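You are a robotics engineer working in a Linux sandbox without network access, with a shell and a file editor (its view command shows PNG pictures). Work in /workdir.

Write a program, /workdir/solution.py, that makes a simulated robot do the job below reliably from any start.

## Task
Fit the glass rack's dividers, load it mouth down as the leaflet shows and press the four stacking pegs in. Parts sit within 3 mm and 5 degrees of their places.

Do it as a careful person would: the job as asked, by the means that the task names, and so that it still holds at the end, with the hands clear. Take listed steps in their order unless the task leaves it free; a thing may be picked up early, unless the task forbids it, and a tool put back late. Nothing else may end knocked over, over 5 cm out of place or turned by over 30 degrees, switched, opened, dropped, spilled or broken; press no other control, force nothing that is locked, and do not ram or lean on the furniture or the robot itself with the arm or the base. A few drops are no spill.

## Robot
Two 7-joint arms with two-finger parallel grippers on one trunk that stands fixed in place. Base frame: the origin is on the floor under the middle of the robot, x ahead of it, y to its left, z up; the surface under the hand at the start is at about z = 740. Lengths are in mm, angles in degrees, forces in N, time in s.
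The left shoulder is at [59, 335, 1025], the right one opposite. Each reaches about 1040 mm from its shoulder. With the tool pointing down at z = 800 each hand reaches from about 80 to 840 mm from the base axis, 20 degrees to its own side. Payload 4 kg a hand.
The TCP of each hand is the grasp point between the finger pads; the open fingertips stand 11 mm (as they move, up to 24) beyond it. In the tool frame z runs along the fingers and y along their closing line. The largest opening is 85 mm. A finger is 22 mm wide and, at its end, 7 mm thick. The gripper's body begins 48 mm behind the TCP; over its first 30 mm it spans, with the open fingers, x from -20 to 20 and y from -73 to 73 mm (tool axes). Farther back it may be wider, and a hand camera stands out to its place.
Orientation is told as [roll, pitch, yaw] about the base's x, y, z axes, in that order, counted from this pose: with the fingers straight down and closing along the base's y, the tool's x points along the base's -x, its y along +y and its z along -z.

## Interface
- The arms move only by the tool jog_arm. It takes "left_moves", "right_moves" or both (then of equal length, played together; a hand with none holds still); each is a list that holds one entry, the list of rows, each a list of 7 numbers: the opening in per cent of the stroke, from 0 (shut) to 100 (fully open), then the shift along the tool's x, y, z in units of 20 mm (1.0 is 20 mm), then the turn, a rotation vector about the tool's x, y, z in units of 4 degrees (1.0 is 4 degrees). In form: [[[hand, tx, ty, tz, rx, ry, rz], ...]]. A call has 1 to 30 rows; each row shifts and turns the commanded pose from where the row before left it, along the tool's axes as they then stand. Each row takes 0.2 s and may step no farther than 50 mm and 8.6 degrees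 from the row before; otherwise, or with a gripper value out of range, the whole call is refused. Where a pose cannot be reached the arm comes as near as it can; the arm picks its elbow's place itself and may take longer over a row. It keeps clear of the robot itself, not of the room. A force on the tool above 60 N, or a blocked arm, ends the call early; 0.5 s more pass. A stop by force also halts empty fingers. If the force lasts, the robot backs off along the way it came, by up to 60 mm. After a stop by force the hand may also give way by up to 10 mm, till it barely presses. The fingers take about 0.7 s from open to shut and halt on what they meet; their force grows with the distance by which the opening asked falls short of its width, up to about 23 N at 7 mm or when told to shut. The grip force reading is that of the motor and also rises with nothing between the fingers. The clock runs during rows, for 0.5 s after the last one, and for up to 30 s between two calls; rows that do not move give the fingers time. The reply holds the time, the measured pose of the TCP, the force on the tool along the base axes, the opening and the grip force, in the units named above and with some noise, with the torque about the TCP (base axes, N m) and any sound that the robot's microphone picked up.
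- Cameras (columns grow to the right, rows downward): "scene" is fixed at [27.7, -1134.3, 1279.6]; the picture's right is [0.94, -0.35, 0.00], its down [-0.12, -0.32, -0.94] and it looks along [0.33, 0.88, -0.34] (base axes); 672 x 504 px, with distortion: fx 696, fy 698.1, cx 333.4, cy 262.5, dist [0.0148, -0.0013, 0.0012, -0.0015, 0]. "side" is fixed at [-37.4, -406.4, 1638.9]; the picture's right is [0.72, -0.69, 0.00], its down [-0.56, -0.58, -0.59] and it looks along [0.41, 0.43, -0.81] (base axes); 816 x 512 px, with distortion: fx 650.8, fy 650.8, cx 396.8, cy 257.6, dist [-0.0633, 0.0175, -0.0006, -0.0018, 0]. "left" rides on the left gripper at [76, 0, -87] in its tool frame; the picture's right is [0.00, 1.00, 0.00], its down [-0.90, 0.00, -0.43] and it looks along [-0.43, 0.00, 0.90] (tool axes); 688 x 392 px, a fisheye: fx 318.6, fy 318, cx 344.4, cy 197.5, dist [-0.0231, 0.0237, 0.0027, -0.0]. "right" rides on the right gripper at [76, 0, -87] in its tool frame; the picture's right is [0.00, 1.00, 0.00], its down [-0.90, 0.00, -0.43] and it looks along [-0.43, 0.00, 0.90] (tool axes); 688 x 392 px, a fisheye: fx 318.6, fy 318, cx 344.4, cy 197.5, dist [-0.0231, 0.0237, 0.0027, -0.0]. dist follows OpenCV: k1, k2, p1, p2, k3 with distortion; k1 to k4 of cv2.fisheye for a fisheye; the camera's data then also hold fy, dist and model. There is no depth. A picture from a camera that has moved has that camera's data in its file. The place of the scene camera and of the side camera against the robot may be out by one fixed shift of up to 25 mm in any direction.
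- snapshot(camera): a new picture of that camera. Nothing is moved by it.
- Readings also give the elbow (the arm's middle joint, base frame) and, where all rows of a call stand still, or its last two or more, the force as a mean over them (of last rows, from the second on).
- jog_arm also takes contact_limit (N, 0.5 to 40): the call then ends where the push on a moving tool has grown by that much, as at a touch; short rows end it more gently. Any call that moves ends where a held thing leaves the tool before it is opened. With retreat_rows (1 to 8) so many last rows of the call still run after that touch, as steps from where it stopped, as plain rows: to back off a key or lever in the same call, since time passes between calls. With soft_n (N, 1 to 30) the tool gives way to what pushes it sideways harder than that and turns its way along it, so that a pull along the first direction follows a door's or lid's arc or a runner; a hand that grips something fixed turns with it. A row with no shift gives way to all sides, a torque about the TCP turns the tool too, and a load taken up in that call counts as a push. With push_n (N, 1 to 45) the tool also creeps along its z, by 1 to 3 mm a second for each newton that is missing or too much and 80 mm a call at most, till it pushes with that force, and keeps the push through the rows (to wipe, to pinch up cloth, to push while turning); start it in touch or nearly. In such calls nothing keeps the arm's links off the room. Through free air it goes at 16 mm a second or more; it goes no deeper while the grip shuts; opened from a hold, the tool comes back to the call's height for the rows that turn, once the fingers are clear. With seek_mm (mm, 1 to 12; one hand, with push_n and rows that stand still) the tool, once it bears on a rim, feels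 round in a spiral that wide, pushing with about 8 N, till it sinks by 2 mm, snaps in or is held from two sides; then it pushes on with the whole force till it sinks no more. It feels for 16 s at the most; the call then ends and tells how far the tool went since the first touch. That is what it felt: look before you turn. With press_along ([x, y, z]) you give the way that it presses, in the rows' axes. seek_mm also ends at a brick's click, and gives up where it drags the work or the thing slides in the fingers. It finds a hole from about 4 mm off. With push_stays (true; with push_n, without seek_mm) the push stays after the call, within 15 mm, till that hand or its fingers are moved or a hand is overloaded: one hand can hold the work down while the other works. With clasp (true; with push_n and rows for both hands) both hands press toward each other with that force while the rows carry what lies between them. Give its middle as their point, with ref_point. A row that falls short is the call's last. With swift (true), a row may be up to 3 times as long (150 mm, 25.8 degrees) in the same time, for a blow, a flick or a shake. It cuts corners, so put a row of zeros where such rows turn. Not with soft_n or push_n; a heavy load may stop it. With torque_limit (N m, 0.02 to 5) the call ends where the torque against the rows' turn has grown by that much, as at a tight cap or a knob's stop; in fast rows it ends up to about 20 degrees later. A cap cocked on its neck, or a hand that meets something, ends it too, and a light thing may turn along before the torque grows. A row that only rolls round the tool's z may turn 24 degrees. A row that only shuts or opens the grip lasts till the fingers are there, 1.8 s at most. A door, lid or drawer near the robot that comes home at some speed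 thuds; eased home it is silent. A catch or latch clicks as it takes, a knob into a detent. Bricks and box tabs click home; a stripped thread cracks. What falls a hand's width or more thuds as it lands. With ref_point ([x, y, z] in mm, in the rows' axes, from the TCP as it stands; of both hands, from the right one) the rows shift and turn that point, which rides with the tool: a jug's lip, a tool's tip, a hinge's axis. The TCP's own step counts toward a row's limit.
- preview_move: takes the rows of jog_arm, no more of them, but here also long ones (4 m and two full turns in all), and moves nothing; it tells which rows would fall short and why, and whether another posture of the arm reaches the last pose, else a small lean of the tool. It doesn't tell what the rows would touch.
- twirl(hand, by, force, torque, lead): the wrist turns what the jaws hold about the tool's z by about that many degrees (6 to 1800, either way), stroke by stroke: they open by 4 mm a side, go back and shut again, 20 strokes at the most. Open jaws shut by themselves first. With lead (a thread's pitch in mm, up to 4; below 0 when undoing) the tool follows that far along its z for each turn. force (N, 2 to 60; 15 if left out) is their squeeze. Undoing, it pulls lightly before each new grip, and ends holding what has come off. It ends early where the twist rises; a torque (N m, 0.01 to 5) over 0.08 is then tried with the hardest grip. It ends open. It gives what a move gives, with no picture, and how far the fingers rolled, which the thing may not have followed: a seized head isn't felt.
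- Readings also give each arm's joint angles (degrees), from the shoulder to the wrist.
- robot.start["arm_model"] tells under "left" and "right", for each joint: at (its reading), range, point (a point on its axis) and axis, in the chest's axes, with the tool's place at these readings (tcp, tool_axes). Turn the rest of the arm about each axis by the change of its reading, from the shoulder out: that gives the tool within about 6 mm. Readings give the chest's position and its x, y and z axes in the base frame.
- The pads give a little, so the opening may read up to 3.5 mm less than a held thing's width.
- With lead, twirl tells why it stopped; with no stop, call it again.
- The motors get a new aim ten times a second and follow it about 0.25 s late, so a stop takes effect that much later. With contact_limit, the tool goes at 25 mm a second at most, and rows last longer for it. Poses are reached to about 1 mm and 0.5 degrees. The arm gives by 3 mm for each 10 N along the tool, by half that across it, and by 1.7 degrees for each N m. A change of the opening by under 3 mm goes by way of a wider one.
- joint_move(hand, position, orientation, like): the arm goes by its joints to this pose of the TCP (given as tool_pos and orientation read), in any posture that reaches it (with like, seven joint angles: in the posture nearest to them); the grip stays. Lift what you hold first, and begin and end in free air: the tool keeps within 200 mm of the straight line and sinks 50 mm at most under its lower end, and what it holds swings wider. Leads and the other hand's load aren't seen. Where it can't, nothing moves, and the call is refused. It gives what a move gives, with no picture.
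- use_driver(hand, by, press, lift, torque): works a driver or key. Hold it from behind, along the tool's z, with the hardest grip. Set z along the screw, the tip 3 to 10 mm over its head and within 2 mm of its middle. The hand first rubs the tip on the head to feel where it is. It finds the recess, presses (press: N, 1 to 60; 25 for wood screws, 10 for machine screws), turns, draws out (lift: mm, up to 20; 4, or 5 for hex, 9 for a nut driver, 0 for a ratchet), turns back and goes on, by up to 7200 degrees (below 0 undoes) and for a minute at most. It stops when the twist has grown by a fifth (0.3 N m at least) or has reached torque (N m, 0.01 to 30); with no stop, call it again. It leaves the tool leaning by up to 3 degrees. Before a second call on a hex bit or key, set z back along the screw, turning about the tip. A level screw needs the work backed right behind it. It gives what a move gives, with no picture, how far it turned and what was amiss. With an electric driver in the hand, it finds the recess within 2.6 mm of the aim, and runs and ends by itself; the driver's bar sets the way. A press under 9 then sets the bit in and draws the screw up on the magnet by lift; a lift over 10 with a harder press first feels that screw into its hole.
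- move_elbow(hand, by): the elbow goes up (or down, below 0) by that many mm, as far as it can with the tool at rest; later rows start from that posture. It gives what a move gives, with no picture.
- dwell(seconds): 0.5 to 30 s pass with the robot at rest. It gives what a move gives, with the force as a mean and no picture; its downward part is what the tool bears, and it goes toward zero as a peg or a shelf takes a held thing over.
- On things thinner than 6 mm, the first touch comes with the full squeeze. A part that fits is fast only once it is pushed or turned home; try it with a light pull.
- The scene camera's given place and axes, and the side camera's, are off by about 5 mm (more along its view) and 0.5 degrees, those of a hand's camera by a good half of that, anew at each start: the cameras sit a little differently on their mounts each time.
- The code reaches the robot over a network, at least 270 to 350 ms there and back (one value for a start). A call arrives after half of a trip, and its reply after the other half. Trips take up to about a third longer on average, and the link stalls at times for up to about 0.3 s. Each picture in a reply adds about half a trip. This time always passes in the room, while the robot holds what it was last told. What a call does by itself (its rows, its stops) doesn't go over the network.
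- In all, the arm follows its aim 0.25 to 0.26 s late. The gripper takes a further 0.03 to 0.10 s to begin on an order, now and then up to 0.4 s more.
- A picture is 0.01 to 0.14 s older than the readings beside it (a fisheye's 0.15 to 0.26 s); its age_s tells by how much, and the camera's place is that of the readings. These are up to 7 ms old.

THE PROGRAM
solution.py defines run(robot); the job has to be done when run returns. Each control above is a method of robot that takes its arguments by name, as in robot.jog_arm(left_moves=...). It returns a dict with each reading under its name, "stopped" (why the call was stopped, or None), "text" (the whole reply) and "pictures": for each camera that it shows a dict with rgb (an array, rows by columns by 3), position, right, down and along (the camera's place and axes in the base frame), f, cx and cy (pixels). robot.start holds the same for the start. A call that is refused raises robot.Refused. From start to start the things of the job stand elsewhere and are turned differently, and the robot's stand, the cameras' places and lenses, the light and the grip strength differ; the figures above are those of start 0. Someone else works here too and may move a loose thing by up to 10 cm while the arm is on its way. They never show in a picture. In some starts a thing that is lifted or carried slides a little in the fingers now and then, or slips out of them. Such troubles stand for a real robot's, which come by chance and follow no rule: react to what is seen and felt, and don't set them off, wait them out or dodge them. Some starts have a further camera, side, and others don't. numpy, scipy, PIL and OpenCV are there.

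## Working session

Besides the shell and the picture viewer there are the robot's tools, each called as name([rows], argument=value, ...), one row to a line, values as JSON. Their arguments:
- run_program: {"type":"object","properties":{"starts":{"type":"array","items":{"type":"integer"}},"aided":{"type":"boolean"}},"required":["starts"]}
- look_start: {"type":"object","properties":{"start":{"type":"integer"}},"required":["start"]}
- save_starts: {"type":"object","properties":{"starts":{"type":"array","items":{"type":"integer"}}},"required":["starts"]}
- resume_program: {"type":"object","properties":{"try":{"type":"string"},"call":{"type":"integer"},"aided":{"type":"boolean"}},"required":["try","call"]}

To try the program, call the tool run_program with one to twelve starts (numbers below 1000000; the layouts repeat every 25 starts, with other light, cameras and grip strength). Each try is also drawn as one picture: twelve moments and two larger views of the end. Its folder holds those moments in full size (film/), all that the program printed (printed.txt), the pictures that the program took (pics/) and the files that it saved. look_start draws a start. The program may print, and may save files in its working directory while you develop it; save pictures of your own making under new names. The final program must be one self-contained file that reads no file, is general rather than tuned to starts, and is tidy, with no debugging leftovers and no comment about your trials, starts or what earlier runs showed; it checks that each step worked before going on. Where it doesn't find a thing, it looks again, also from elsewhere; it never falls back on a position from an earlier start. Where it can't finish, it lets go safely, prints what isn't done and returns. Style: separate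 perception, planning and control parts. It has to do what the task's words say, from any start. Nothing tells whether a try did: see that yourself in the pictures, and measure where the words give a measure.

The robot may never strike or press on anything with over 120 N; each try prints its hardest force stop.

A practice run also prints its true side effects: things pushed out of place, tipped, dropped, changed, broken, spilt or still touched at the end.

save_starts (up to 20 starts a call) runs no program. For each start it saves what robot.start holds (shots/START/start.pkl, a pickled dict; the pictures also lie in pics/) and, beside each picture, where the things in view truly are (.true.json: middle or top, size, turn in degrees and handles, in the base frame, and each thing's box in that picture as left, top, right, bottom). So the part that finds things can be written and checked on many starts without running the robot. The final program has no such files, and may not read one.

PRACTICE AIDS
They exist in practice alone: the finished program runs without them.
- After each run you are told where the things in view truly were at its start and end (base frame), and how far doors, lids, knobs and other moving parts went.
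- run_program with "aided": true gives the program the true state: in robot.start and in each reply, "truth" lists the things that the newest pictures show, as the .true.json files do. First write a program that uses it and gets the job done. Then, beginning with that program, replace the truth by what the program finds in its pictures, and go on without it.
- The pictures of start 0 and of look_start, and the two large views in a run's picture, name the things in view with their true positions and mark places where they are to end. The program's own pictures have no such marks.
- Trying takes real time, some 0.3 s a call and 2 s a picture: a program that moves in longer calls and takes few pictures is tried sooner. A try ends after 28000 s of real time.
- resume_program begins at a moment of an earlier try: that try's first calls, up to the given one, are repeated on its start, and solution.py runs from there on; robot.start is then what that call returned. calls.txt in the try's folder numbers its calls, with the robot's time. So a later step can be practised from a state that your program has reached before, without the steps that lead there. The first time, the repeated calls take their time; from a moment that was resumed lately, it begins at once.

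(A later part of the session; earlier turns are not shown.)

```bash
cd /workdir; cat src/00_head.py src/10_camera.py src/20_rack.py
```

```text
"""Fit a glass rack's dividers, load its glasses mouth down and press its stacking pegs in.

Lengths are in mm and angles in degrees, in the robot's base frame unless a name says otherwise.
The file has four parts: what is known of the parts and the hand, perception, planning, control.
"""
import itertools
from dataclasses import dataclass
from functools import cached_property, lru_cache

import cv2
import numpy as np
from scipy.optimize import least_squares
from scipy.spatial.transform import Rotation

# ======================================================================================
# The parts, the hand and small geometric helpers
# ======================================================================================

TABLE = 740.0
TRAY = 4.0

# The rack's own frame: the origin is under its middle, x points away from the red tag, z up.
RACK_INNER = 97.7
RACK_OUTER = 104.2
RACK_FLOOR = 6.0
RACK_WALL = 60.1
RACK_TOP = 60.3
RACK_HALF = 118.2
POST = 108.0
POST_HOLE = 5.1
GUIDE = 33.0
CELL = 66.0
TAG_HALF = 40.0

DIVIDER_HALF = 96.5
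DIVIDER_THICK = 3.2
DIVIDER_HEIGHT = 54.0

# Outlines of the round parts as (height over the lower end, radius); glasses stand mouth down.
OUTLINE = {
    "clear": ((0.0, 26.1), (84.0, 21.0), (88.0, 19.0)),
    "green": ((0.0, 26.6), (78.2, 20.5), (82.3, 18.7)),
    "brass": ((0.0, 24.0), (72.5, 21.8), (76.0, 20.6)),
    "peg": ((0.0, 3.6), (1.5, 4.8), (14.0, 4.8), (14.0, 9.5), (50.5, 9.5), (55.0, 6.3)),
}
PIN = 14.0

# The leaflet's page: x to the reader's right from its middle, y up its slope from the table.
PAGE_HALF = 210.0
PAGE_FOOT, PAGE_TOP = 8.0, 307.0
PAGE_SLOPE = 60.0
PAGE_PLAN = (100.2, 51.0)
PAGE_CELL = 19.3

GLASSES = ("clear", "green", "brass")
DIVIDERS = ("blue", "yellow")
COUNT = {"blue": 2, "yellow": 2, "clear": 3, "green": 3, "brass": 3, "peg": 4}
NAMES = {"blue": "blue divider", "yellow": "yellow divider", "clear": "tasting glass",
         "green": "green beaker", "brass": "brass measure", "peg": "stacking peg"}
HUES = {"peg": (10, 28), "brass": (36, 60), "yellow": (36, 60), "green": (125, 155), "blue": (210, 232)}

EX, EY, EZ = np.eye(3)
TOOL_DOWN = np.diag([-1.0, 1.0, -1.0])
CAMERA_ON_TOOL = np.array([76.0, 0.0, -87.0])
STROKE = 85.0


def unit(v):
    v = np.asarray(v, float)
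    return v / np.maximum(np.linalg.norm(v, axis=-1, keepdims=True), 1e-12)


def turn(axis, degrees):
    return Rotation.from_rotvec(unit(axis) * degrees, degrees=True).as_matrix()


def from_rotvec(degrees):
    return Rotation.from_rotvec(degrees, degrees=True).as_matrix()


def to_rotvec(matrix):
    return Rotation.from_matrix(matrix).as_rotvec(degrees=True)


def wrap(degrees, period=360.0):
    return (degrees + period / 2) % period - period / 2


def heading(v):
    return float(np.degrees(np.arctan2(v[1], v[0])))


def angle_between(a, b):
    return float(np.degrees(np.arccos(np.clip(unit(a) @ unit(b), -1, 1))))


def tool_axes(yaw, lean=0.0):
    """The tool pointing down, turned by yaw; with lean its fingers tip away from its camera."""
    return turn(EZ, yaw) @ turn(EY, -lean) @ TOOL_DOWN


def axes_around(z):
    """Right-handed axes whose third one is z; where z leans, the second one is level."""
    z = unit(z)
    y = unit(np.cross(z, EZ if abs(z[2]) < 0.99 else EX))
    return np.column_stack([np.cross(y, z), y, z])


@dataclass
class Pose:
    p: np.ndarray
    R: np.ndarray

    def __matmul__(self, other):
        return Pose(self.p + self.R @ other.p, self.R @ other.R)

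    def inverse(self):
        return Pose(-self.R.T @ self.p, self.R.T)

    def apply(self, points):
        return np.asarray(points, float) @ self.R.T + self.p

    def local(self, points):
        return (np.asarray(points, float) - self.p) @ self.R

    def shifted(self, by):
        return Pose(self.p + np.asarray(by, float), self.R)

    @property
    def yaw(self):
        return heading(self.R[:, 0])


def level_pose(x, y, z, yaw):
    return Pose(np.array([x, y, z], float), turn(EZ, yaw))


@dataclass(eq=False)
class Part:
    """A divider, glass or peg. Its frame: the origin at its lower end, z up as it is to sit, x along a divider."""
    kind: str
    pose: Pose
    fit: float = 0.0

    @property
    def axis(self):
        return self.pose.R[:, 2]

    @property
    def height(self):
        return height_of(self.kind)

    @property
    def middle(self):
        return self.pose.apply([0, 0, self.height / 2])

    @property
    def tilt(self):
        return angle_between(self.axis, EZ)

    @property
    def block(self):
        return Block.spanning(self.pose, (-DIVIDER_HALF, DIVIDER_HALF), (-DIVIDER_THICK / 2, DIVIDER_THICK / 2),
                              (0, DIVIDER_HEIGHT))

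    def surface(self):
        """Points spread over its skin."""
        if self.kind in DIVIDERS:
            return self.pose.apply(box_corners(np.linspace(-DIVIDER_HALF, DIVIDER_HALF, 25), (0,),
                                               np.linspace(0, DIVIDER_HEIGHT, 4)))
        heights = np.linspace(0, self.height, 7)
        return self.pose.apply(np.vstack([circle(12) * radius_of(self.kind, h) + h * EZ for h in heights]))

    def distance(self, points):
        if self.kind in DIVIDERS:
            return self.block.distance(points)
        q = self.pose.local(points)
        beside = np.hypot(q[..., 0], q[..., 1]) - radius_of(self.kind, q[..., 2])
        beyond = np.abs(q[..., 2] - self.height / 2) - self.height / 2
        return np.hypot(np.maximum(beside, 0), np.maximum(beyond, 0)) + np.minimum(np.maximum(beside, beyond), 0)


@dataclass(eq=False)
class Block:
    pose: Pose
    half: np.ndarray

    @staticmethod
    def spanning(frame, *spans):
        return Block(Pose(frame.apply(np.mean(spans, axis=1)), frame.R), np.ptp(spans, axis=1) / 2)

    def distance(self, points):
        q = np.abs(self.pose.local(points)) - self.half
        return np.linalg.norm(np.maximum(q, 0), axis=-1) + np.minimum(q.max(axis=-1), 0)


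@dataclass(eq=False)
class Leaflet:
    """The leaflet on its stand. Its frame: the origin under the middle of its foot, x away from the reader."""
    pose: Pose

    @property
    def page(self):
        slope = turn(EY, -PAGE_SLOPE) @ EX
        return self.pose @ Pose(np.zeros(3), np.column_stack([-EY, slope, np.cross(-EY, slope)]))

    def distance(self, points):
        q, top = self.pose.local(points), PAGE_TOP * turn(EY, -PAGE_SLOPE) @ EX
        return np.maximum.reduce([self.page.local(points)[..., 2], np.abs(q[..., 1]) - PAGE_HALF, -q[..., 0],
                                  q[..., 0] - top[0] - 10, q[..., 2] - top[2]]) - 3


def rack_blocks(rack):
    post = (2 * POST - RACK_HALF, RACK_HALF)
    blocks = [Block.spanning(rack, (-RACK_INNER, RACK_INNER), (-RACK_INNER, RACK_INNER), (0, RACK_FLOOR))]
    for quarter in range(4):
        frame = rack @ level_pose(0, 0, 0, 90 * quarter)
        blocks += [Block.spanning(frame, (RACK_INNER, RACK_OUTER), (-POST, POST), (0, RACK_WALL)),
                   Block.spanning(frame, post, post, (0, RACK_TOP))]
    return blocks


def clearance(obstacles, points, radii=0.0, enough=30.0):
    """The least gap between balls at these points and the obstacles, as far as it is under enough."""
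    middle = (points.min(axis=0) + points.max(axis=0)) / 2
    extent = np.max(np.linalg.norm(points - middle, axis=1) + radii)
    for obstacle in obstacles:
        if obstacle.distance(middle) - extent < enough:
            enough = min(enough, float(np.min(obstacle.distance(points) - radii)))
    return enough


def height_of(kind):
    return DIVIDER_HEIGHT if kind in DIVIDERS else OUTLINE[kind][-1][0]


def radius_of(kind, height):
    return np.interp(height, *zip(*OUTLINE[kind]))


def circle(count):
    angles = np.arange(count) * 2 * np.pi / count
    return np.column_stack([np.cos(angles), np.sin(angles), 0 * angles])


def box_corners(xs, ys, zs):
    return np.array(list(itertools.product(xs, ys, zs)), float)


def finger_joint(opening):
    """Where a finger's inner joint stands in the tool's y and z at this opening."""
    y = opening / 2 + 7.5
    return y, -77.5 + np.sqrt(57.5 ** 2 - (y - 13.2) ** 2)


def fingertip(opening):
    """How far the fingertips stand beyond the TCP at this opening."""
    return finger_joint(opening)[1] + 44.5


def finger_parts(opening):
    """The corners of the convex pieces of both fingers and the palm, in the tool's frame."""
    y, z = finger_joint(opening)
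    gap = opening / 2
    swing = np.radians(38.4 - 45.8 * opening / STROKE)
    crank = 30.6 + 31.8 * np.cos(swing), -83.5 + 31.8 * np.sin(swing)

    def link(half, a, b, radius=6.0):
        return np.vstack([box_corners((-half, half), (c[0] - radius, c[0] + radius),
                                      (c[1] - radius, c[1] + radius)) for c in (a, b)])

    finger = [box_corners((-11, 11), (gap, gap + 7), (z + 7, z + 44.5)),
              np.vstack([box_corners((-8, 8), (gap + 7, gap + 13), (z + 37,)),
                         box_corners((-8, 8), (gap + 7, gap + 17), (z + 5,))]),
              link(13.5, (y, z), (y + 18, z - 6.5)),
              link(19.5, (13.2, -77.5), (y, z)),
              link(8.0, crank, (y + 18, z - 6.5))]
    palm = box_corners((-20, 20), (-42, 42), (-95, -68))
    return finger + [part * [1, -1, 1] for part in finger] + [palm]



def body_balls():
    """The hand behind its fingers, with its camera and wrist, as balls (x, y, z, radius) in the tool's frame."""
    wrist = [(0, 0, z, 46) for z in np.arange(-125.0, -340, -25)]
    camera = [(x, y, -102, 21) for x in (45, 66, 86) for y in (-10, 10)]
    housing = [(45, y, -195, 32) for y in (-25, 0, 25)]
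    return np.array(wrist + camera + housing, float)


@lru_cache(maxsize=None)
def hand_balls(opening):
    """The whole hand at this opening, as balls (x, y, z, radius) in the tool's frame."""
    shares = np.linspace(0, 1, 7)[:, None]
    points = np.vstack([a + shares * (b - a) for part in finger_parts(opening)
                        for a, b in itertools.combinations(part, 2)])
    points = points[np.argsort(-np.abs(points) @ (1, 1, 0), kind="stable")]
    cell = np.where(points[:, 2:] > -20, 3.0, 9.0)
    points = points[np.unique(np.hstack([np.floor(points / cell), cell]), axis=0, return_index=True)[1]]
    return np.vstack([np.column_stack([points, np.zeros(len(points))]), body_balls()])

# ======================================================================================
# Perception
# ======================================================================================

# The share of a model's edges that has to lie on the picture's.
RACK_FIT = 0.55
GOOD_FIT = 0.45
SURE_FIT = 0.65


class View:
    """One picture of a hand's fisheye camera, with the camera's place and what hides the scene."""

    def __init__(self, picture, hand_solids, mount):
        self.rgb = np.ascontiguousarray(picture["rgb"])
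        u, _, vt = np.linalg.svd(np.array([picture[k] for k in ("right", "down", "along")], float).T)
        self.told = Pose(np.array(picture["position"], float), u @ vt)
        self.focal = np.array([picture["f"], picture.get("fy", picture["f"])], float)
        self.centre = np.array([picture["cx"], picture["cy"]], float)
        self.lens = np.array(picture["dist"], float)
        self._tints = {}
        self.set_mount(mount)
        self.grey = self.rgb.astype(np.float32).mean(axis=2)
        self.clear = self._clear_of(hand_solids)

    def set_mount(self, mount):
        """mount: the camera's true shift and turn on its hand, and the shift of all that its arm reads."""
        self.pose = (self.told @ Pose(np.array(mount[:3]), from_rotvec(mount[3:6]))).shifted(mount[6:])

    @cached_property
    def colour(self):
        """The picture without its colour cast; most of what it shows is grey."""
        rgb = self.rgb.astype(np.float32)
        plain = rgb[(self.clear > 0) & (rgb.min(axis=2) > 30) & (rgb.max(axis=2) < 245)][::7]
        plain = plain[np.ptp(plain, axis=1) < 0.3 * plain.max(axis=1)]
        return rgb / np.median(plain / plain.mean(axis=1, keepdims=True), axis=0)

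    def tint(self, kind):
        """Two images of a kind's colour: how surely each pixel has it, from 0 to 1, and how much of it."""
        if HUES[kind] not in self._tints:
            low, high = HUES[kind]
            hue = cv2.cvtColor(self.colour / 255, cv2.COLOR_RGB2HSV)[..., 0]
            chroma = np.ptp(self.colour, axis=2) / (self.colour.max(axis=2) + 25)
            sure = np.clip(1 + np.minimum(hue - low, high - hue) / 6, 0, 1) * np.clip((chroma - 0.1) / 0.2, 0, 1)
            weights = np.cos(np.radians((low + high) / 2 - np.array([0, 120, 240]))).astype(np.float32)
            self._tints[HUES[kind]] = sure.astype(np.float32), self.colour @ weights
        return self._tints[HUES[kind]]

    @cached_property
    def grain(self):
        """The way that edges run at each pixel, as a doubled angle's cosine and sine, faint edges included."""
        smooth = cv2.GaussianBlur(self.colour, (0, 0), 1.0)
        gx, gy = (cv2.Sobel(smooth, cv2.CV_32F, *axis, scale=0.125) for axis in ((1, 0), (0, 1)))
        xx, yy, xy = (gx * gx).mean(axis=2), (gy * gy).mean(axis=2), (gx * gy).mean(axis=2)
        return np.dstack([xx - yy, 2 * xy]) * (self.clear / (xx + yy + 1.5))[..., None]

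    def _bend(self, theta):
        t2, k = theta * theta, self.lens
        return 1 + t2 * (k[0] + t2 * (k[1] + t2 * (k[2] + t2 * k[3])))

    def project(self, points):
        q = self.pose.local(points)
        r = np.maximum(np.hypot(q[..., 0], q[..., 1]), 1e-9)
        theta = np.arctan2(r, q[..., 2])
        return q[..., :2] * (theta * self._bend(theta) / r)[..., None] * self.focal + self.centre

    def rays(self, pixels):
        m = (np.asarray(pixels, float) - self.centre) / self.focal
        bent = np.maximum(np.hypot(m[..., 0], m[..., 1]), 1e-9)
        theta = bent
        for _ in range(6):
            theta = bent / self._bend(theta)
        q = np.concatenate([m * (np.sin(theta) / bent)[..., None], np.cos(theta)[..., None]], -1)
        return q @ self.pose.R.T

    def on_level(self, pixels, z):
        d = self.rays(pixels)
        return self.pose.p + d * ((z - self.pose.p[2]) / np.minimum(d[..., 2], -1e-3))[..., None]

    def cover(self, solids, grow=0):
        """The mask of the pixels that these convex solids, each given by points, cover."""
        mask = np.zeros(self.rgb.shape[:2], np.uint8)
        for points in solids:
            if self.pose.local(points)[:, 2].min() > 1.0:
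                hull = cv2.convexHull(np.round(self.project(points) * 8).astype(np.int32))
                cv2.fillConvexPoly(mask, hull, 1, shift=3)
        return cv2.dilate(mask, np.ones((2 * grow + 1,) * 2, np.uint8)) if grow else mask

    def _clear_of(self, hand_solids):
        hidden = self.cover(hand_solids, grow=4)
        rows, cols = np.indices(hidden.shape)
        hidden[np.hypot(cols - self.centre[0], rows - self.centre[1]) > 338] = 1
        hidden[:2] = hidden[-2:] = 1
        return (1 - hidden).astype(np.float32)

    @staticmethod
    def sample(image, pixels):
        flat = np.asarray(pixels, np.float32).reshape(-1, 2)
        count, width = len(flat), 1024
        flat = np.vstack([flat, np.zeros((width - count % width, 2), np.float32)])
        values = cv2.remap(image, flat.reshape(-1, width, 2), None, cv2.INTER_LINEAR)
        return values.reshape(-1, *image.shape[2:])[:count].reshape(np.shape(pixels)[:-1] + image.shape[2:])

    def sees(self, points, obstacles=()):
        """Which of the points are in the picture and hidden by neither a hand nor an obstacle."""
        seen = self.sample(self.clear, self.project(points)) > 0.99
        if len(obstacles) and seen.any():
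            lines = points[:, None] + unit(self.pose.p - points)[:, None] * np.arange(5.0, 130, 3.5)[:, None]
            for obstacle in obstacles:
                near = seen & (obstacle.distance(lines[:, 2::5]).min(axis=1) < 11)
                seen[near] = obstacle.distance(lines[near]).min(axis=1) > 1.0
        return seen

    def normals(self, points, tangents, outward):
        """Pixels of edge points and the edges' normals in the picture, signed as outward."""
        pixels = self.project(points)
        along = unit(self.project(points + 0.5 * tangents) - pixels)
        normal = along[:, ::-1] * [1, -1]
        side = np.sum((self.project(points + 0.5 * outward) - pixels) * normal, axis=1)
        return pixels, normal * np.where(side < 0, -1, 1)[:, None]

    def edge_offsets(self, image, pixels, normals, reach, sign, least):
        """Searches along the normals for the nearest clear step of the image.

        sign is -1 where the image must fall along the normal, 1 where rise, 0 for either.
        Gives each step's offset in pixels and whether there is one.
        """
        steps = np.arange(-reach - 1.5, reach + 1.6, 0.5)
        line = pixels[:, None] + steps[None, :, None] * normals[:, None]
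        beside = normals[:, None, ::-1] * [1, -1]
        profile = sum(self.sample(image, line + k * beside) for k in (-1, 0, 1)) / 3
        slope = profile[:, 4:] - profile[:, :-4]
        sign = np.broadcast_to(sign, len(pixels))[:, None]
        slope = np.where(sign == 0, np.abs(slope), slope * sign)
        mid = slope[:, 1:-1]
        peak = (mid >= slope[:, :-2]) & (mid > slope[:, 2:]) & (mid > least)
        merit = peak * np.sqrt(np.maximum(mid, 0)) * np.exp(-0.5 * (steps[3:-3] / (0.7 * reach)) ** 2)
        best, rows = merit.argmax(axis=1), np.arange(len(pixels))
        a, b, c = (slope[rows, best + k] for k in range(3))
        offset = steps[3:-3][best] + 0.25 * (a - c) / np.minimum(a - 2 * b + c, -1e-9)
        free = self.sample(self.clear, line[:, [0, len(steps) // 2, -1]]).min(axis=1) > 0.99
        return offset, (merit[rows, best] > 0) & free


# ---- The rack

def rack_edges():
    """Points on the edges of the rack's top, their tangents and the way off the top face."""
    rows = []
    for quarter in range(4):
        Q = turn(EZ, 90 * quarter)
        side = []
        for s in np.arange(-90.0, 90.1, 4.0):
            if quarter == 2 and abs(s) < TAG_HALF + 3:
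                continue
            if abs(abs(s) - GUIDE) > 8:
                side.append(([RACK_INNER, s, RACK_WALL], EY, -EX, 0))
            side.append(([RACK_OUTER, s, RACK_WALL], EY, EX, 1))
        for s in np.arange(-7.5, 7.6, 2.5):
            side.append(([RACK_HALF, POST + s, RACK_TOP], EY, EX, 2))
            side.append(([POST + s, RACK_HALF, RACK_TOP], EX, EY, 2))
        for a in np.radians(np.arange(0, 360, 20)):
            out = np.array([np.cos(a), np.sin(a), 0])
            side.append(([POST, POST, RACK_TOP] + POST_HOLE * out, np.cross(EZ, out), -out, 3))
        rows += [(Q @ p, Q @ t, Q @ o, k) for p, t, o, k in side]
    return tuple(np.array(column) for column in zip(*rows))


RACK_POINTS, RACK_TANGENTS, RACK_OFF_TOP, RACK_EDGE_KIND = rack_edges()


def redness(rgb):
    r, g, b = np.moveaxis(rgb.astype(np.float32), -1, 0)
    return np.clip((r - np.maximum(g, b) - 1.5 * np.maximum(g - b, 0)) / (r + 20), 0, 1)


def search_rack(views):
    """The rack's rough pose, from where its rim and post holes fit a plan of the pictures best."""
    step, span = 2.0, 480.0
    middle = np.array([560.0, 0.0, TABLE + RACK_WALL])
    u, v = np.meshgrid(np.arange(-span, span, step), np.arange(-span, span, step))
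    plans = []
    for view in views:
        pixels = view.project(middle + np.stack([u, v, 0 * u], -1))
        plans.append((view, view.sample(np.log(cv2.GaussianBlur(view.grey, (0, 0), 0.8) + 12), pixels),
                      view.sample(view.clear, pixels)))
    rim, post = round((RACK_INNER + RACK_OUTER) / 2 / step), round(POST / step)
    best = (-np.inf, None)
    for yaw in np.arange(-45.0, 45.0, 2.0):
        warp = cv2.getRotationMatrix2D((span / step, span / step), yaw, 1.0)
        walls, holes = [np.zeros_like(u, np.float32) for _ in range(2)], np.zeros_like(u, np.float32)
        for view, grey, clear in plans:
            grey, clear = (cv2.warpAffine(a, warp, a.shape[::-1]) for a in (grey, clear))
            clear = cv2.erode(clear, np.ones((7, 7), np.uint8))
            eye = (view.pose.p - middle) @ turn(EZ, yaw)
            for axis, ahead in ((1, eye[0] > u), (0, eye[1] > v)):
                face = np.where(ahead, np.roll(grey, -3, axis), np.roll(grey, 3, axis))
                walls[axis] += np.tanh((grey - face) / 0.2) * clear
            ring = np.minimum.reduce([np.roll(grey, k, axis) for k in (-4, 4) for axis in (0, 1)])
            holes += np.clip((ring - grey) / 0.4, 0, 1) * clear
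        score = sum(np.roll(cv2.blur(walls[axis], (1, 90) if axis else (90, 1)), k, axis)
                    for axis in (0, 1) for k in (-rim, rim))
        holes = cv2.dilate(holes, np.ones((3, 3), np.uint8))
        score += 0.5 * sum(np.roll(holes, (j, k), (0, 1)) for j in (-post, post) for k in (-post, post))
        score[np.hypot(u, v) > span - 180] = -np.inf
        at = np.unravel_index(score.argmax(), score.shape)
        if score[at] > best[0]:
            x, y, _ = middle + turn(EZ, yaw) @ [u[at], v[at], 0]
            best = (score[at], level_pose(x, y, TABLE, yaw))
    return best[1]


def face_tag(views, rack):
    """The rack's pose turned so that the red tag is on its -x wall; None if no tag is seen."""
    along = np.arange(-TAG_HALF + 8, TAG_HALF - 7, 4.0)
    tag = np.array([[-RACK_OUTER + d, s, RACK_TOP] for s in along for d in (1.0, 3.0)])
    poses = [rack @ level_pose(0, 0, 0, 90 * quarter) for quarter in range(4)]
    red = [max(float(np.mean(redness(view.sample(view.rgb, view.project(pose.apply(tag))))
                             * view.sees(pose.apply(tag)))) for view in views) for pose in poses]
    second, first = sorted(red)[-2:]
    return poses[int(np.argmax(red))] if first > max(0.06, 2 * second) else None


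def rack_matches(view, rack, reach, seen=True):
    """The model's edge points found in this view: indices, pixels, normals; and how many were sought."""
    points, off = rack.apply(RACK_POINTS), RACK_OFF_TOP @ rack.R.T
    pixels, normals = view.normals(points, RACK_TANGENTS @ rack.R.T, off)
    facing = np.sum(unit(view.pose.p - points) * off, axis=1)
    darker = (facing > 0.08) | (RACK_EDGE_KIND == 3)
    offset, found = view.edge_offsets(view.grey, pixels, normals, reach, np.where(darker, -1, 0), 7.0)
    sought = seen & view.sees(points) & (darker | (facing < -0.01))
    index = np.flatnonzero(found & sought)
    return index, (pixels + offset[:, None] * normals)[index], normals[index], int(sought.sum())


def rack_errors(view, rack, match):
    index, pixels, normals, _ = match
    return np.sum((view.project(rack.apply(RACK_POINTS[index])) - pixels) * normals, axis=1)


def fit_rack(views, rack, obstacles=(), reaches=(4, 2.5, 2)):
    """Refines the rack's pose. Gives it and the share of its sought edges that lie where it says."""
    seen = [view.sees(rack.apply(RACK_POINTS), obstacles) for view in views]
    state = np.array([*rack.p[:2], rack.yaw])
    for reach in reaches:
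        pose = level_pose(*state[:2], rack.p[2], state[2])
        matches = [rack_matches(view, pose, reach, s) for view, s in zip(views, seen)]
        if sum(len(m[0]) for m in matches) < 30:
            return rack, 0.0

        def errors(s):
            moved = level_pose(s[0], s[1], rack.p[2], s[2])
            return np.concatenate([rack_errors(v, moved, m) for v, m in zip(views, matches)])

        state = least_squares(errors, state, loss="cauchy", f_scale=reach / 5).x
    share = np.sum(np.abs(errors(state)) < 0.9) / sum(m[3] for m in matches)
    return level_pose(*state[:2], rack.p[2], state[2]), float(share)


def rack_shift(view, rack, span=12.0):
    """The shift and turn of the rack that lay its model best on this one view's edges."""
    smooth = np.log(cv2.GaussianBlur(view.grey, (0, 0), 1.3) + 12)
    slope = np.dstack([cv2.Sobel(smooth, cv2.CV_32F, *axis, scale=0.125) * view.clear for axis in ((1, 0), (0, 1))])
    off = RACK_OFF_TOP @ rack.R.T
    points = rack.apply(RACK_POINTS)
    _, normals = view.normals(points, RACK_TANGENTS @ rack.R.T, off)
    darker = (np.sum(unit(view.pose.p - points) * off, axis=1) > 0.08) | (RACK_EDGE_KIND == 3)
    best = np.zeros(4)
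    for step, reach in ((1.5, (span, span, 9, 1.5)), (0.75, (1.5, 1.5, 3, 0.75))):
        ranges = [np.arange(-r, r + 0.01, step * k) for r, k in zip(reach, (1, 1, 2, 1))]
        trials = best + np.array(list(itertools.product(*ranges)))
        swing = np.cross(EZ, points - rack.p) * np.pi / 180
        moved = points + trials[:, None, :3] + trials[:, None, 3:] * swing
        across = np.tanh(np.sum(view.sample(slope, view.project(moved)) * normals, axis=2) / 0.04)
        best = trials[np.where(darker, -across, 0.5 * np.abs(across)).sum(axis=1).argmax()]
    return best


def fit_mount(views, rack):
    """Finds how the camera truly sits on its hand, from views of the rack taken from several sides.

    Gives the mount, the rack's pose and the share of edges that fit in the worst view.
    """
    start = np.array([0, 0, 0, 0, 0, 0, *rack.p[:2], TABLE, rack.yaw, 0.0])
    spread = np.array([4, 4, 4, 0.5, 0.5, 0.5, 1e3, 1e3, 0.6, 1e3, 0.5])

    def place(s):
        for view in views:
            view.set_mount(np.append(s[:6], np.zeros(3)))
        return level_pose(*s[6:10])

    rack = place(start)
    seen = [level_pose(*(rack.p + shift[:3]), rack.yaw + shift[3]) for shift in (rack_shift(v, rack) for v in views)]
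    matches = [rack_matches(view, pose, 3) for view, pose in zip(views, seen)]
    state = start
    for reach in (2.5, 2, 2):
        def each(s):
            pose = place(s)
            return [rack_errors(v, pose, m) + s[10] for v, m in zip(views, matches)]

        state = least_squares(lambda s: np.concatenate(each(s) + [(s - start) / spread]),
                              state, loss="soft_l1", f_scale=0.4).x
        pose = place(state)
        matches = [rack_matches(view, pose, reach) for view in views]
    share = min(np.sum(np.abs(e) < 0.9) / max(m[3], 1) for e, m in zip(each(state), matches))
    return state[:6], place(state), float(share)
```

```bash
cd /workdir; cat src/30_parts.py src/35_leaflet.py src/40_scene.py
```

```text
# ---- Dividers, glasses and pegs

def round_edges(kind, bases, axes, eye, count):
    """The edges of a round part in many poses, as seen from the eye.

    Gives points, tangents, the way out, whether each lies on the outline and whether it can be seen.
    """
    outline = np.array(OUTLINE[kind])
    axes = np.broadcast_to(axes, bases.shape)[:, None]
    to_eye = eye - bases[:, None]
    eye_h = np.sum(to_eye * axes, axis=2, keepdims=True)
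    eye_r = np.maximum(np.linalg.norm(to_eye - eye_h * axes, axis=2, keepdims=True), 1e-6)
    front = (to_eye - eye_h * axes) / eye_r
    side = np.cross(axes, front)
    faces = [(0.0, -1.0)] + [unit([dh, -dr]) for dh, dr in np.diff(outline, axis=0)] + [(0.0, 1.0)]
    pieces = []

    def add(h, r, cos, sin, tangent, out, on_outline, seen):
        shape = np.broadcast_shapes(np.shape(h), cos.shape, eye_h.shape)[:2]
        share = (PIN - h) / np.maximum(eye_h - h, 1e-6)
        crossing = np.hypot(r * cos + share * (eye_r - r * cos), r * sin * (1 - share))
        behind_head = (kind == "peg") & (h < PIN) & (eye_h > PIN) & (crossing < outline[:, 1].max() + 0.7)
        vectors = bases[:, None] + h * axes + r * (cos * front + sin * side), tangent, out
        pieces.append([np.broadcast_to(v, (*shape, 3)) for v in vectors]
                      + [np.broadcast_to(flag, (*shape, 1))[..., 0] for flag in (on_outline, seen & ~behind_head)])

    for k, (h, r) in enumerate(outline):
        if r < outline[:, 1].max() and k + 1 < len(outline) and outline[k + 1, 0] == h:
            continue
        cos, sin = circle(max(12, round(count * r / 25))).T[:2, None, :, None]
        below, above = (n[0] * (eye_r * cos - r) + n[1] * (eye_h - h) > 0 for n in faces[k:k + 2])
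        normal = np.add(faces[k], faces[k + 1])
        add(h, r, cos, sin, cos * side - sin * front, normal[0] * (cos * front + sin * side) + normal[1] * axes,
            below ^ above, below | above if k == len(outline) - 1 and kind in GLASSES else below ^ above)
    for (h0, r0), (h1, r1) in zip(outline, outline[1:]):
        if h1 - h0 > 8:
            slope = (r1 - r0) / (h1 - h0)
            h = np.linspace(h0 + 2, h1 - 2, max(3, round(count * (h1 - h0) / 160)))[None, :, None]
            graze = (r0 + slope * (eye_h - h0)) / eye_r
            cos = np.clip(graze, -1, 1)
            for sin in (np.sqrt(1 - cos * cos), -np.sqrt(1 - cos * cos)):
                out = cos * front + sin * side
                add(h, r0 + slope * (h - h0), cos, sin, axes + slope * out, out, True, np.abs(graze) < 0.97)
    return [np.concatenate(column, axis=1) for column in zip(*pieces)]


def divider_edges(pose, eye):
    """Like round_edges, for one divider."""
    half = np.array([DIVIDER_HALF, DIVIDER_THICK / 2, DIVIDER_HEIGHT / 2])
    eye = pose.local(eye) - half * EZ
    runs = (np.linspace(-88, 88, 36), np.array([-0.4, 0.0, 0.4] * 2), np.linspace(-17, 24, 12))
    rows = []
    for along, run in enumerate(runs):
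        for signs in itertools.product((-1, 1), repeat=2):
            normals = np.delete(np.eye(3), along, axis=0) * np.array(signs)[:, None]
            out = normals.sum(axis=0)
            first, second = normals @ (eye - out * half) > 0
            shown = first != second and (along != 1 or out[2] > 0)
            rows += [(out * half + s * np.eye(3)[along] + half * EZ, np.eye(3)[along], out, shown) for s in run]
    points, tangents, out, shown = (np.array(column) for column in zip(*rows))
    return pose.apply(points), tangents @ pose.R.T, out @ pose.R.T, shown, shown


def part_edges(part, eye):
    if part.kind in DIVIDERS:
        return divider_edges(part.pose, eye)
    return [a[0] for a in round_edges(part.kind, part.pose.p[None], part.axis, eye, 90 if part.kind == "peg" else 56)]


def part_matches(view, part, reach, obstacles):
    """A part's edge points found in a view: points, pixels, normals; and how many were sought."""
    points, tangents, out, on_outline, seen = part_edges(part, view.pose.p)
    sought = seen & (on_outline | (part.kind == "clear"))
    sought[sought] = view.sees(points[sought], obstacles)
    points = points[sought]
    pixels, normals = view.normals(points, tangents[sought], out[sought])
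    if part.kind == "clear":
        offset, found = view.edge_offsets(view.grey, pixels, normals, reach, 0, 2.0)
        doubled = np.column_stack([normals[:, 0] ** 2 - normals[:, 1] ** 2, 2 * normals[:, 0] * normals[:, 1]])
        found &= np.sum(view.sample(view.grain, pixels + offset[:, None] * normals) * doubled, axis=1) > 0.15
    else:
        sure, amount = view.tint(part.kind)
        image, least = (sure, 0.15) if reach > 3 else (amount, 6.0)
        offset, found = view.edge_offsets(image, pixels, normals, reach, -1, least)
        found &= view.sample(sure, pixels + (offset[:, None] - 1.5) * normals) > 0.3
    return points[found], (pixels + offset[:, None] * normals)[found], normals[found], len(points)


def fit_part(views, part, spread, frame=None, obstacles=(), reaches=(10, 6, 4, 2.5, 2)):
    """Lays a part's edges on those of the views. Its fit becomes the share of them that lie right.

    spread tells how far it may shift (mm) and turn (degrees) from its pose, along and about the frame's axes.
    """
    frame = frame or Pose(part.middle, np.eye(3))
    obstacles = [obstacle for obstacle in obstacles if obstacle.distance(part.middle) < 160]
    stiffness = np.diag(0.6 / np.square(np.maximum(spread, 1e-3)))
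    inside, state = frame.inverse() @ part.pose, np.zeros(6)

    def placed():
        return frame @ Pose(state[:3], from_rotvec(state[3:])) @ inside

    for reach in reaches:
        pose = placed()
        matches = [part_matches(view, Part(part.kind, pose), reach, obstacles) for view in views]
        if sum(len(m[0]) for m in matches) < 8:
            return Part(part.kind, pose)
        for _ in range(4):
            moved, errors, slopes = placed() @ pose.inverse(), [], []
            for view, (points, pixels, normals, _) in zip(views, matches):
                points = moved.apply(points)
                probes = view.project(points + np.vstack([np.zeros(3), 0.1 * frame.R.T])[:, None])
                across = np.sum((probes - pixels) * normals, axis=2)
                pull = (across[1:] - across[0]).T / 0.1
                errors.append(across[0])
                slopes.append(np.hstack([pull, np.radians(np.cross(frame.local(points) - state[:3], pull))]))
            errors, slopes = np.concatenate(errors), np.vstack(slopes)
            weighted = slopes.T / (1 + (errors / (reach / 3.5)) ** 2) / 3
            state = state - np.linalg.solve(weighted @ slopes + stiffness, weighted @ errors + stiffness @ state)
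    return Part(part.kind, placed(), np.sum(np.abs(errors) < 1.0) / max(sum(m[3] for m in matches), 40))


def colour_share(views, kind, points):
    """For each row of points, the share of those in view that show the kind's colour (or a glint)."""
    shown = seen = 0
    for view in views:
        pixels = view.project(points)
        clear = view.sample(view.clear, pixels) > 0.99
        glint = view.sample(view.rgb, pixels).min(axis=-1) > 235 if kind == "brass" else 0
        shown = shown + np.sum(np.maximum(view.sample(view.tint(kind)[0], pixels), 0.5 * glint) * clear, axis=-1)
        seen = seen + clear.sum(axis=-1)
    return shown / np.maximum(seen, points.shape[-2] / 2)


def core_points(kind, bases, axes):
    return bases[:, None] + np.linspace(0.35, 0.85, 4)[:, None] * height_of(kind) * axes[:, None]


def grain_along(view, points, tangents):
    """How well the view's edges run along the tangents at these points, from -1 to 1."""
    pixels = view.project(points)
    u, v = np.moveaxis(unit(view.project(points + tangents) - pixels), -1, 0)
    grain = view.sample(cv2.GaussianBlur(view.grain, (0, 0), 1.6), pixels)
    return grain[..., 0] * (v * v - u * u) - grain[..., 1] * 2 * u * v


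def outline_scores(views, kind, bases, axes):
    """How well the edges of the views run along those of a round part, for each of many poses."""
    total, count = np.zeros(len(bases)), np.zeros(len(bases))
    for view in views:
        rows = np.flatnonzero(view.sees(bases + axes * height_of(kind) / 2))
        for chunk in np.array_split(rows, 1 + len(rows) // 4000) if len(rows) else ():
            points, tangents, _, _, seen = round_edges(kind, bases[chunk], axes[chunk], view.pose.p, 18)
            total[chunk] += np.sum(seen * grain_along(view, points, tangents), axis=1)
            count[chunk] += seen.sum(axis=1)
    return total / (count + 25)


def round_guesses(views, kind, middles, axes, most):
    """The likeliest poses of a round part among all pairs of these middles and axes."""
    if kind != "clear":
        middles = middles[colour_share(views, kind, middles[:, None]) > 0.45]
    middles, axes = np.repeat(middles, len(axes), axis=0), np.tile(axes, (len(middles), 1))
    bases = middles - axes * height_of(kind) / 2
    if not len(bases):
        return []
    scores = outline_scores(views, kind, bases, axes)
    if kind != "clear":
        scores += 0.5 * (colour_share(views, kind, core_points(kind, bases, axes)) - 0.7)
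    guesses = []
    while len(guesses) < most and scores.max() > 0.1:
        best = scores.argmax()
        guesses.append(Pose(bases[best], axes_around(axes[best])))
        scores[(np.linalg.norm(middles - middles[best], axis=1) < 15) & (axes @ axes[best] > 0)] = 0
    return guesses


def divider_guesses(views, kind):
    """Poses of dividers on edge that would explain the long patches of their colour."""
    guesses = []
    for view in views:
        mask = cv2.morphologyEx((view.tint(kind)[0] * view.clear > 0.5).astype(np.uint8), cv2.MORPH_CLOSE,
                                np.ones((5, 5), np.uint8))
        for contour in cv2.findContours(mask, cv2.RETR_EXTERNAL, cv2.CHAIN_APPROX_NONE)[0]:
            if len(contour) < 100:
                continue
            spots = view.on_level(contour[:, 0], TABLE + TRAY + DIVIDER_HEIGHT)
            along = np.linalg.svd(spots - spots.mean(axis=0), full_matrices=False)[2][0]
            across = np.cross(EZ, along)
            across *= np.sign(across @ (spots.mean(axis=0) - view.pose.p))
            a, b = np.percentile(spots @ along, (0.5, 99.5))
            if 0.6 < (b - a) / (2 * DIVIDER_HALF) < 1.4:
                far = np.percentile(spots @ across, 80) - DIVIDER_THICK / 2
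                for middle in {a + DIVIDER_HALF, b - DIVIDER_HALF}:
                    x, y, _ = middle * along + far * across
                    guesses.append(level_pose(x, y, TABLE + TRAY, heading(along)))
    return guesses


def level_grid(centre, reach, step, z, taken):
    """Points of a level grid, without those at which something else is known to be."""
    x, y = np.meshgrid(*(np.arange(c - r, c + r + 0.1, step) for c, r in zip(centre, np.broadcast_to(reach, 2))))
    points = np.column_stack([x.ravel(), y.ravel(), np.full(x.size, z)])
    for obstacle in taken:
        points = points[obstacle.distance(points) > 5]
    return points


def distinct(parts):
    """Keeps the best fitting of all parts that claim the same room."""
    kept = []
    for part in sorted(parts, key=lambda p: -p.fit):
        if all(np.linalg.norm(part.middle - other.middle) > (14 if "peg" in (part.kind, other.kind) else 35)
               for other in kept):
            kept.append(part)
    return kept


def find_standing(views, kind, centre, reach, taken):
    """The parts of a kind that stand on the table or a tray within reach of the centre."""
    if kind in DIVIDERS:
        guesses, spread = divider_guesses(views, kind), (20, 20, 2, 1, 0.3, 5)
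    else:
        middles = level_grid(centre, reach, 3.0 if kind == "peg" else 4.0, TABLE + TRAY * 0.7 + height_of(kind) / 2, taken)
        guesses, spread = round_guesses(views, kind, middles, EZ[None], 8), (10, 10, 2, 0, 0, 0)
    reaches = (5, 3, 2, 2) if kind == "clear" else (8, 5, 4, 2.5, 2)
    return distinct(fit_part(views, Part(kind, pose), spread, Pose(pose.p, pose.R), reaches=reaches) for pose in guesses)


def find_lying(views, kind, centre, reach, taken):
    """The round parts of a kind that lie on their side on the table or a tray."""
    middles = level_grid(centre, reach, 3.0 if kind == "peg" else 5.0, TABLE + TRAY / 2 + radius_of(kind, height_of(kind) / 2), taken)
    guesses = round_guesses(views, kind, middles, circle(24), 6)
    return distinct(fit_part(views, Part(kind, pose), (10, 10, 3, 3, 3, 10), reaches=(8, 5, 4, 2.5, 2)) for pose in guesses)


def in_sight(views, part, obstacles):
    """Whether most of a part's outline would show in one of the views."""
    obstacles = [obstacle for obstacle in obstacles if obstacle.distance(part.middle) < 160]
    for view in views:
        points, _, _, on_outline, seen = part_edges(part, view.pose.p)
        points = points[on_outline & seen]
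        if np.linalg.norm(part.middle - view.pose.p) < 480 and view.sees(points, obstacles).mean() > 0.6:
            return True
    return False


def refit(views, part, obstacles):
    """Fits a part at rest anew, near the pose that it was known to have."""
    if part.kind in DIVIDERS:
        spread, frame = (4, 4, 0.7, 0.7, 0.2, 2), Pose(part.middle, part.pose.R)
    else:
        spread, frame = (4, 4, 0.7, 0, 0, 0) if part.tilt < 3 else (4, 4, 1.5, 2, 2, 4), None
    fits = [fit_part(views, part, spread, frame, obstacles, (4, 2.5, 2))]
    if fits[0].fit < SURE_FIT:
        fits.append(fit_part(views, part, spread, frame, obstacles, (10, 7, 4, 2.5, 2)))
    return max(fits, key=lambda p: p.fit)


def fit_held(views, kind, tool, in_hand, obstacles):
    """Finds how a part sits in the fingers; it can have slid along them and swung about their closing line."""
    pads = Pose(tool.apply([0, 0, 10]), tool.R)
    best = None
    for x, z, swing in ((0, 0, 0), (0, 7, 0), (6, 3, 0), (-6, 3, 0), (0, 3, 9), (0, 3, -9), (0, 14, 0),
                        (12, 3, 0), (-12, 3, 0), (0, 3, 18), (0, 3, -18)):
        guess = pads @ Pose(np.array([x, 0, z]), turn(EY, swing)) @ pads.inverse() @ tool @ in_hand
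        reaches = (4, 3, 2.5, 2) if best is None else (10, 7, 4, 2.5, 2)
        part = fit_part(views, Part(kind, guess), (3, 0.3, 3, 0.4, 3, 0.4), pads, obstacles, reaches)
        if best is None or part.fit > best.fit + 0.06:
            best = part
        if best.fit > SURE_FIT:
            break
    return Part(kind, tool.inverse() @ best.pose, best.fit)


# ---- The leaflet

def page_points(rows):
    return np.array([(a, b, 0.0) for a, b in rows])


def leaflet_contrast(views, poses):
    """How much darker than the paper round them the page's drawings look, for each pose of the leaflet."""
    a, b = PAGE_PLAN
    ink = page_points([(a + i, b + j) for i in (-24, 0, 24) for j in (-24, 0, 24)]
                      + [(-101 + i, 50 + j) for i in (-20, 0, 20) for j in (-8, 8)]
                      + [(i, 128) for i in (-160, -142, -60, -42, 42, 58)])
    paper = page_points([(a + i, b + j) for i in (-44, 44) for j in (-22, 0, 22)]
                        + [(i, j) for i in (-185, -160, -38, -15, 20, 175) for j in (30, 70)]
                        + [(i, j) for i in (-100, 0, 125, 175) for j in (115, 150)])
    pages = [Leaflet(pose).page for pose in poses]
    origins, axes = np.array([page.p for page in pages]), np.array([page.R for page in pages])
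    points = origins[:, None] + np.einsum("nij,mj->nmi", axes, np.vstack([ink, paper]))
    score = np.zeros(len(poses))
    for view in views:
        pixels = view.project(points)
        shade = view.sample(np.log(cv2.GaussianBlur(view.grey, (0, 0), 2.5) + 12), pixels)
        seen = view.sample(view.clear, pixels)
        white = np.sum((shade * seen)[:, len(ink):], axis=1) / np.maximum(seen[:, len(ink):].sum(axis=1), 1)
        darker = white[:, None] - shade
        score += np.sum((np.clip(darker, -0.4, 0.4) * seen)[:, :len(ink)], axis=1)
        score -= np.sum((np.minimum(np.abs(darker), 0.4) * seen)[:, len(ink):], axis=1) * 1.5
    return score / len(ink)


def leaflet_lines(views, poses):
    """How well the edges of the views run along the page's rules and borders, for each pose of the leaflet."""
    across = [(a, b) for b in (PAGE_FOOT, 13.5, 101, 189) for a in np.arange(-190.0, 191, 20)]
    upward = [(a, b) for a in (-PAGE_HALF, -201.3, 0, 201.3, PAGE_HALF) for b in np.arange(20.0, 100, 8)]
    upward += [(a, b) for a in (-PAGE_HALF, -100.6, 0, 100.6, PAGE_HALF) for b in np.arange(110.0, 270, 16)]
    points, tangents = page_points(across + upward), np.array([EX] * len(across) + [EY] * len(upward))
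    pages = [Leaflet(pose).page for pose in poses]
    here, ahead = (np.array([page.apply(p) for page in pages]) for p in (points, points + tangents))
    return sum(grain_along(view, here, ahead - here).mean(axis=1) for view in views)


def find_leaflet(views):
    """The leaflet, or None if the views don't show it."""
    def best(score, around, *ranges):
        poses = [level_pose(around.p[0] + x, around.p[1] + y, TABLE, around.yaw + yaw)
                 for x, y, yaw in itertools.product(*(np.arange(-r, r + 0.01, step) for r, step in ranges))]
        scores = score(views, poses)
        return poses[int(scores.argmax())], scores.max()

    pose, _ = best(leaflet_contrast, level_pose(680, 0, TABLE, 0), (200, 8), (240, 10), (12, 6))
    pose, contrast = best(leaflet_contrast, pose, (9, 3), (12, 3), (6, 2))
    pose, _ = best(leaflet_lines, pose, (6, 1.5), (6, 1.5), (3, 1))
    return Leaflet(pose) if contrast > 0.12 else None


def read_plan(views, leaflet):
    """Which glass the leaflet's plan shows in each cell, keyed by the cell's x and y in the rack; None if unclear."""
    plan = {}
    for row, column in itertools.product((1, 0, -1), repeat=2):
        dot = page_points([PAGE_PLAN]) + PAGE_CELL * np.array([-column, row, 0]) + 2.5 * circle(6)
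        points = leaflet.page.apply(dot)
        shares = {kind: max(np.mean(view.sample(view.tint(kind)[0], view.project(points)) * view.sees(points))
                            for view in views) for kind in ("green", "brass")}
        kind = max(shares, key=shares.get)
        plan[row * CELL, column * CELL] = kind if shares[kind] > 0.5 else "clear"
    return plan if all(list(plan.values()).count(kind) == COUNT[kind] for kind in GLASSES) else None


# ---- What is known of the scene

@dataclass(eq=False)
class Place:
    """Where a part belongs and, once it is there, how it truly sits; both in the rack's frame."""
    kind: str
    pose: Pose
    filled: Pose = None

    def error(self, pose):
        """How far a part in this pose is from the place, in mm and in degrees."""
        here, there = Part(self.kind, pose), Part(self.kind, self.pose)
        twist = abs(wrap(pose.yaw - self.pose.yaw, 180)) if self.kind in DIVIDERS else 0.0
        return float(np.linalg.norm(here.middle - there.middle)), float(np.hypot(here.tilt, twist))


def rack_places(plan):
    """All places in the order of the leaflet's steps."""
    places = [Place("blue", level_pose(x, 0, RACK_FLOOR, 90)) for x in (GUIDE, -GUIDE)]
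    places += [Place("yellow", level_pose(0, y, RACK_FLOOR, 0)) for y in (GUIDE, -GUIDE)]
    places += [Place(kind, level_pose(*cell, RACK_FLOOR, 0)) for kind in GLASSES for cell in plan if plan[cell] == kind]
    return places + [Place("peg", level_pose(x, y, RACK_TOP - PIN, 0)) for x in (POST, -POST) for y in (POST, -POST)]


class Scene:
    """The rack, the leaflet and the parts, kept up to date from the pictures."""

    def __init__(self):
        self.rack = None
        self.leaflet = None
        self.places = []
        self.loose = []
        self.mirages = []
        self.stands = []

    def seated(self, but=None):
        return [Part(place.kind, self.rack @ place.filled) for place in self.places if place.filled and place is not but]

    def things(self, but=None):
        return [part for part in self.loose if part is not but] + self.seated(but)

    def obstacles(self, but=None):
        return (self.things(but) + (rack_blocks(self.rack) if self.rack else [])
                + ([self.leaflet] if self.leaflet else []))

    def missing(self, kind):
        return COUNT[kind] - sum(part.kind == kind for part in self.things())

    def over_rack(self, point, margin=0.0):
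        return np.abs(self.rack.local(point)[:2]).max() < RACK_OUTER + margin

    def follow_rack(self, views, hiding=()):
        """Finds the rack where it was, or else wherever it has been moved to; tells whether it did."""
        for reaches in ((3, 2, 2), (9, 6, 4, 2.5, 2)):
            rack, share = fit_rack(views, self.rack, self.things() + list(hiding), reaches)
            if share > RACK_FIT:
                self.rack = rack
                return True
        rack = search_rack(views)
        rack = face_tag(views, rack) or level_pose(*rack.p, self.rack.yaw + wrap(rack.yaw - self.rack.yaw, 90))
        carried = [Part(place.kind, rack @ place.filled) for place in self.places if place.filled]
        rack, share = fit_rack(views, rack, self.loose + carried + list(hiding), (9, 6, 4, 2.5, 2))
        if share > RACK_FIT:
            self.rack = rack
        return share > RACK_FIT

    def has_room(self, part):
        inner = part.middle + 0.6 * (part.surface() - part.middle)
        return (clearance(self.obstacles(), inner) > -1.0
                and all(kind != part.kind or np.linalg.norm(spot - part.middle) > 10 for kind, spot in self.mirages))

    def discover(self, views, kind, centre, reach):
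        """Adds the parts of this kind that the views show near the centre and that are still missing."""
        if self.missing(kind) <= 0:
            return
        inside = Block.spanning(self.rack, (-POST, POST), (-POST, POST), (0, RACK_WALL))
        taken = self.obstacles() + [inside] * (kind == "clear")
        found = find_standing(views, kind, centre, reach, taken)
        if kind == "peg" or (kind in GLASSES and np.max(reach) < 260
                             and sum(p.fit > SURE_FIT and self.has_room(p) for p in found) < self.missing(kind)):
            found += find_lying(views, kind, centre, reach, taken)
        for part in sorted(found, key=lambda p: -p.fit):
            if self.missing(kind) > 0 and self.has_room(part):
                part = refit(views, part, self.obstacles())
                if part.fit > GOOD_FIT:
                    self.loose.append(part)

    def recheck(self, views, centre, reach):
        """Looks whether the loose parts near the centre are still there, and where those that aren't have gone."""
        for part in list(self.loose):
            others = self.obstacles(but=part)
            if part.distance(centre) > reach or not in_sight(views, part, others):
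                continue
            seen = refit(views, part, others)
            if seen.fit > GOOD_FIT:
                part.pose, part.fit = seen.pose, seen.fit
            else:
                self.loose.remove(part)
        for kind in ("green", "brass", "peg", "blue", "yellow", "clear"):
            self.discover(views, kind, centre, reach + 20)

    def measure(self, views, place):
        """The part that sits at a place as the views show it, in the rack's frame."""
        guess = Part(place.kind, self.rack @ (place.filled or place.pose))
        spread = (3, 2, 1.5, 1.5, 0.7, 1) if place.kind in DIVIDERS else (4, 4, 1, 0.7, 0.7, 0)
        if place.kind == "peg":
            spread = (0.7, 0.7, 4, 1.5, 1.5, 0)
        others = self.obstacles(but=place)
        part = max((fit_part(views, guess, spread, Pose(guess.middle, guess.pose.R), others, reaches)
                    for reaches in ((3, 2.5, 2), (10, 6, 4, 2.5, 2))), key=lambda p: p.fit)
        return Part(part.kind, self.rack.inverse() @ part.pose, part.fit)
```

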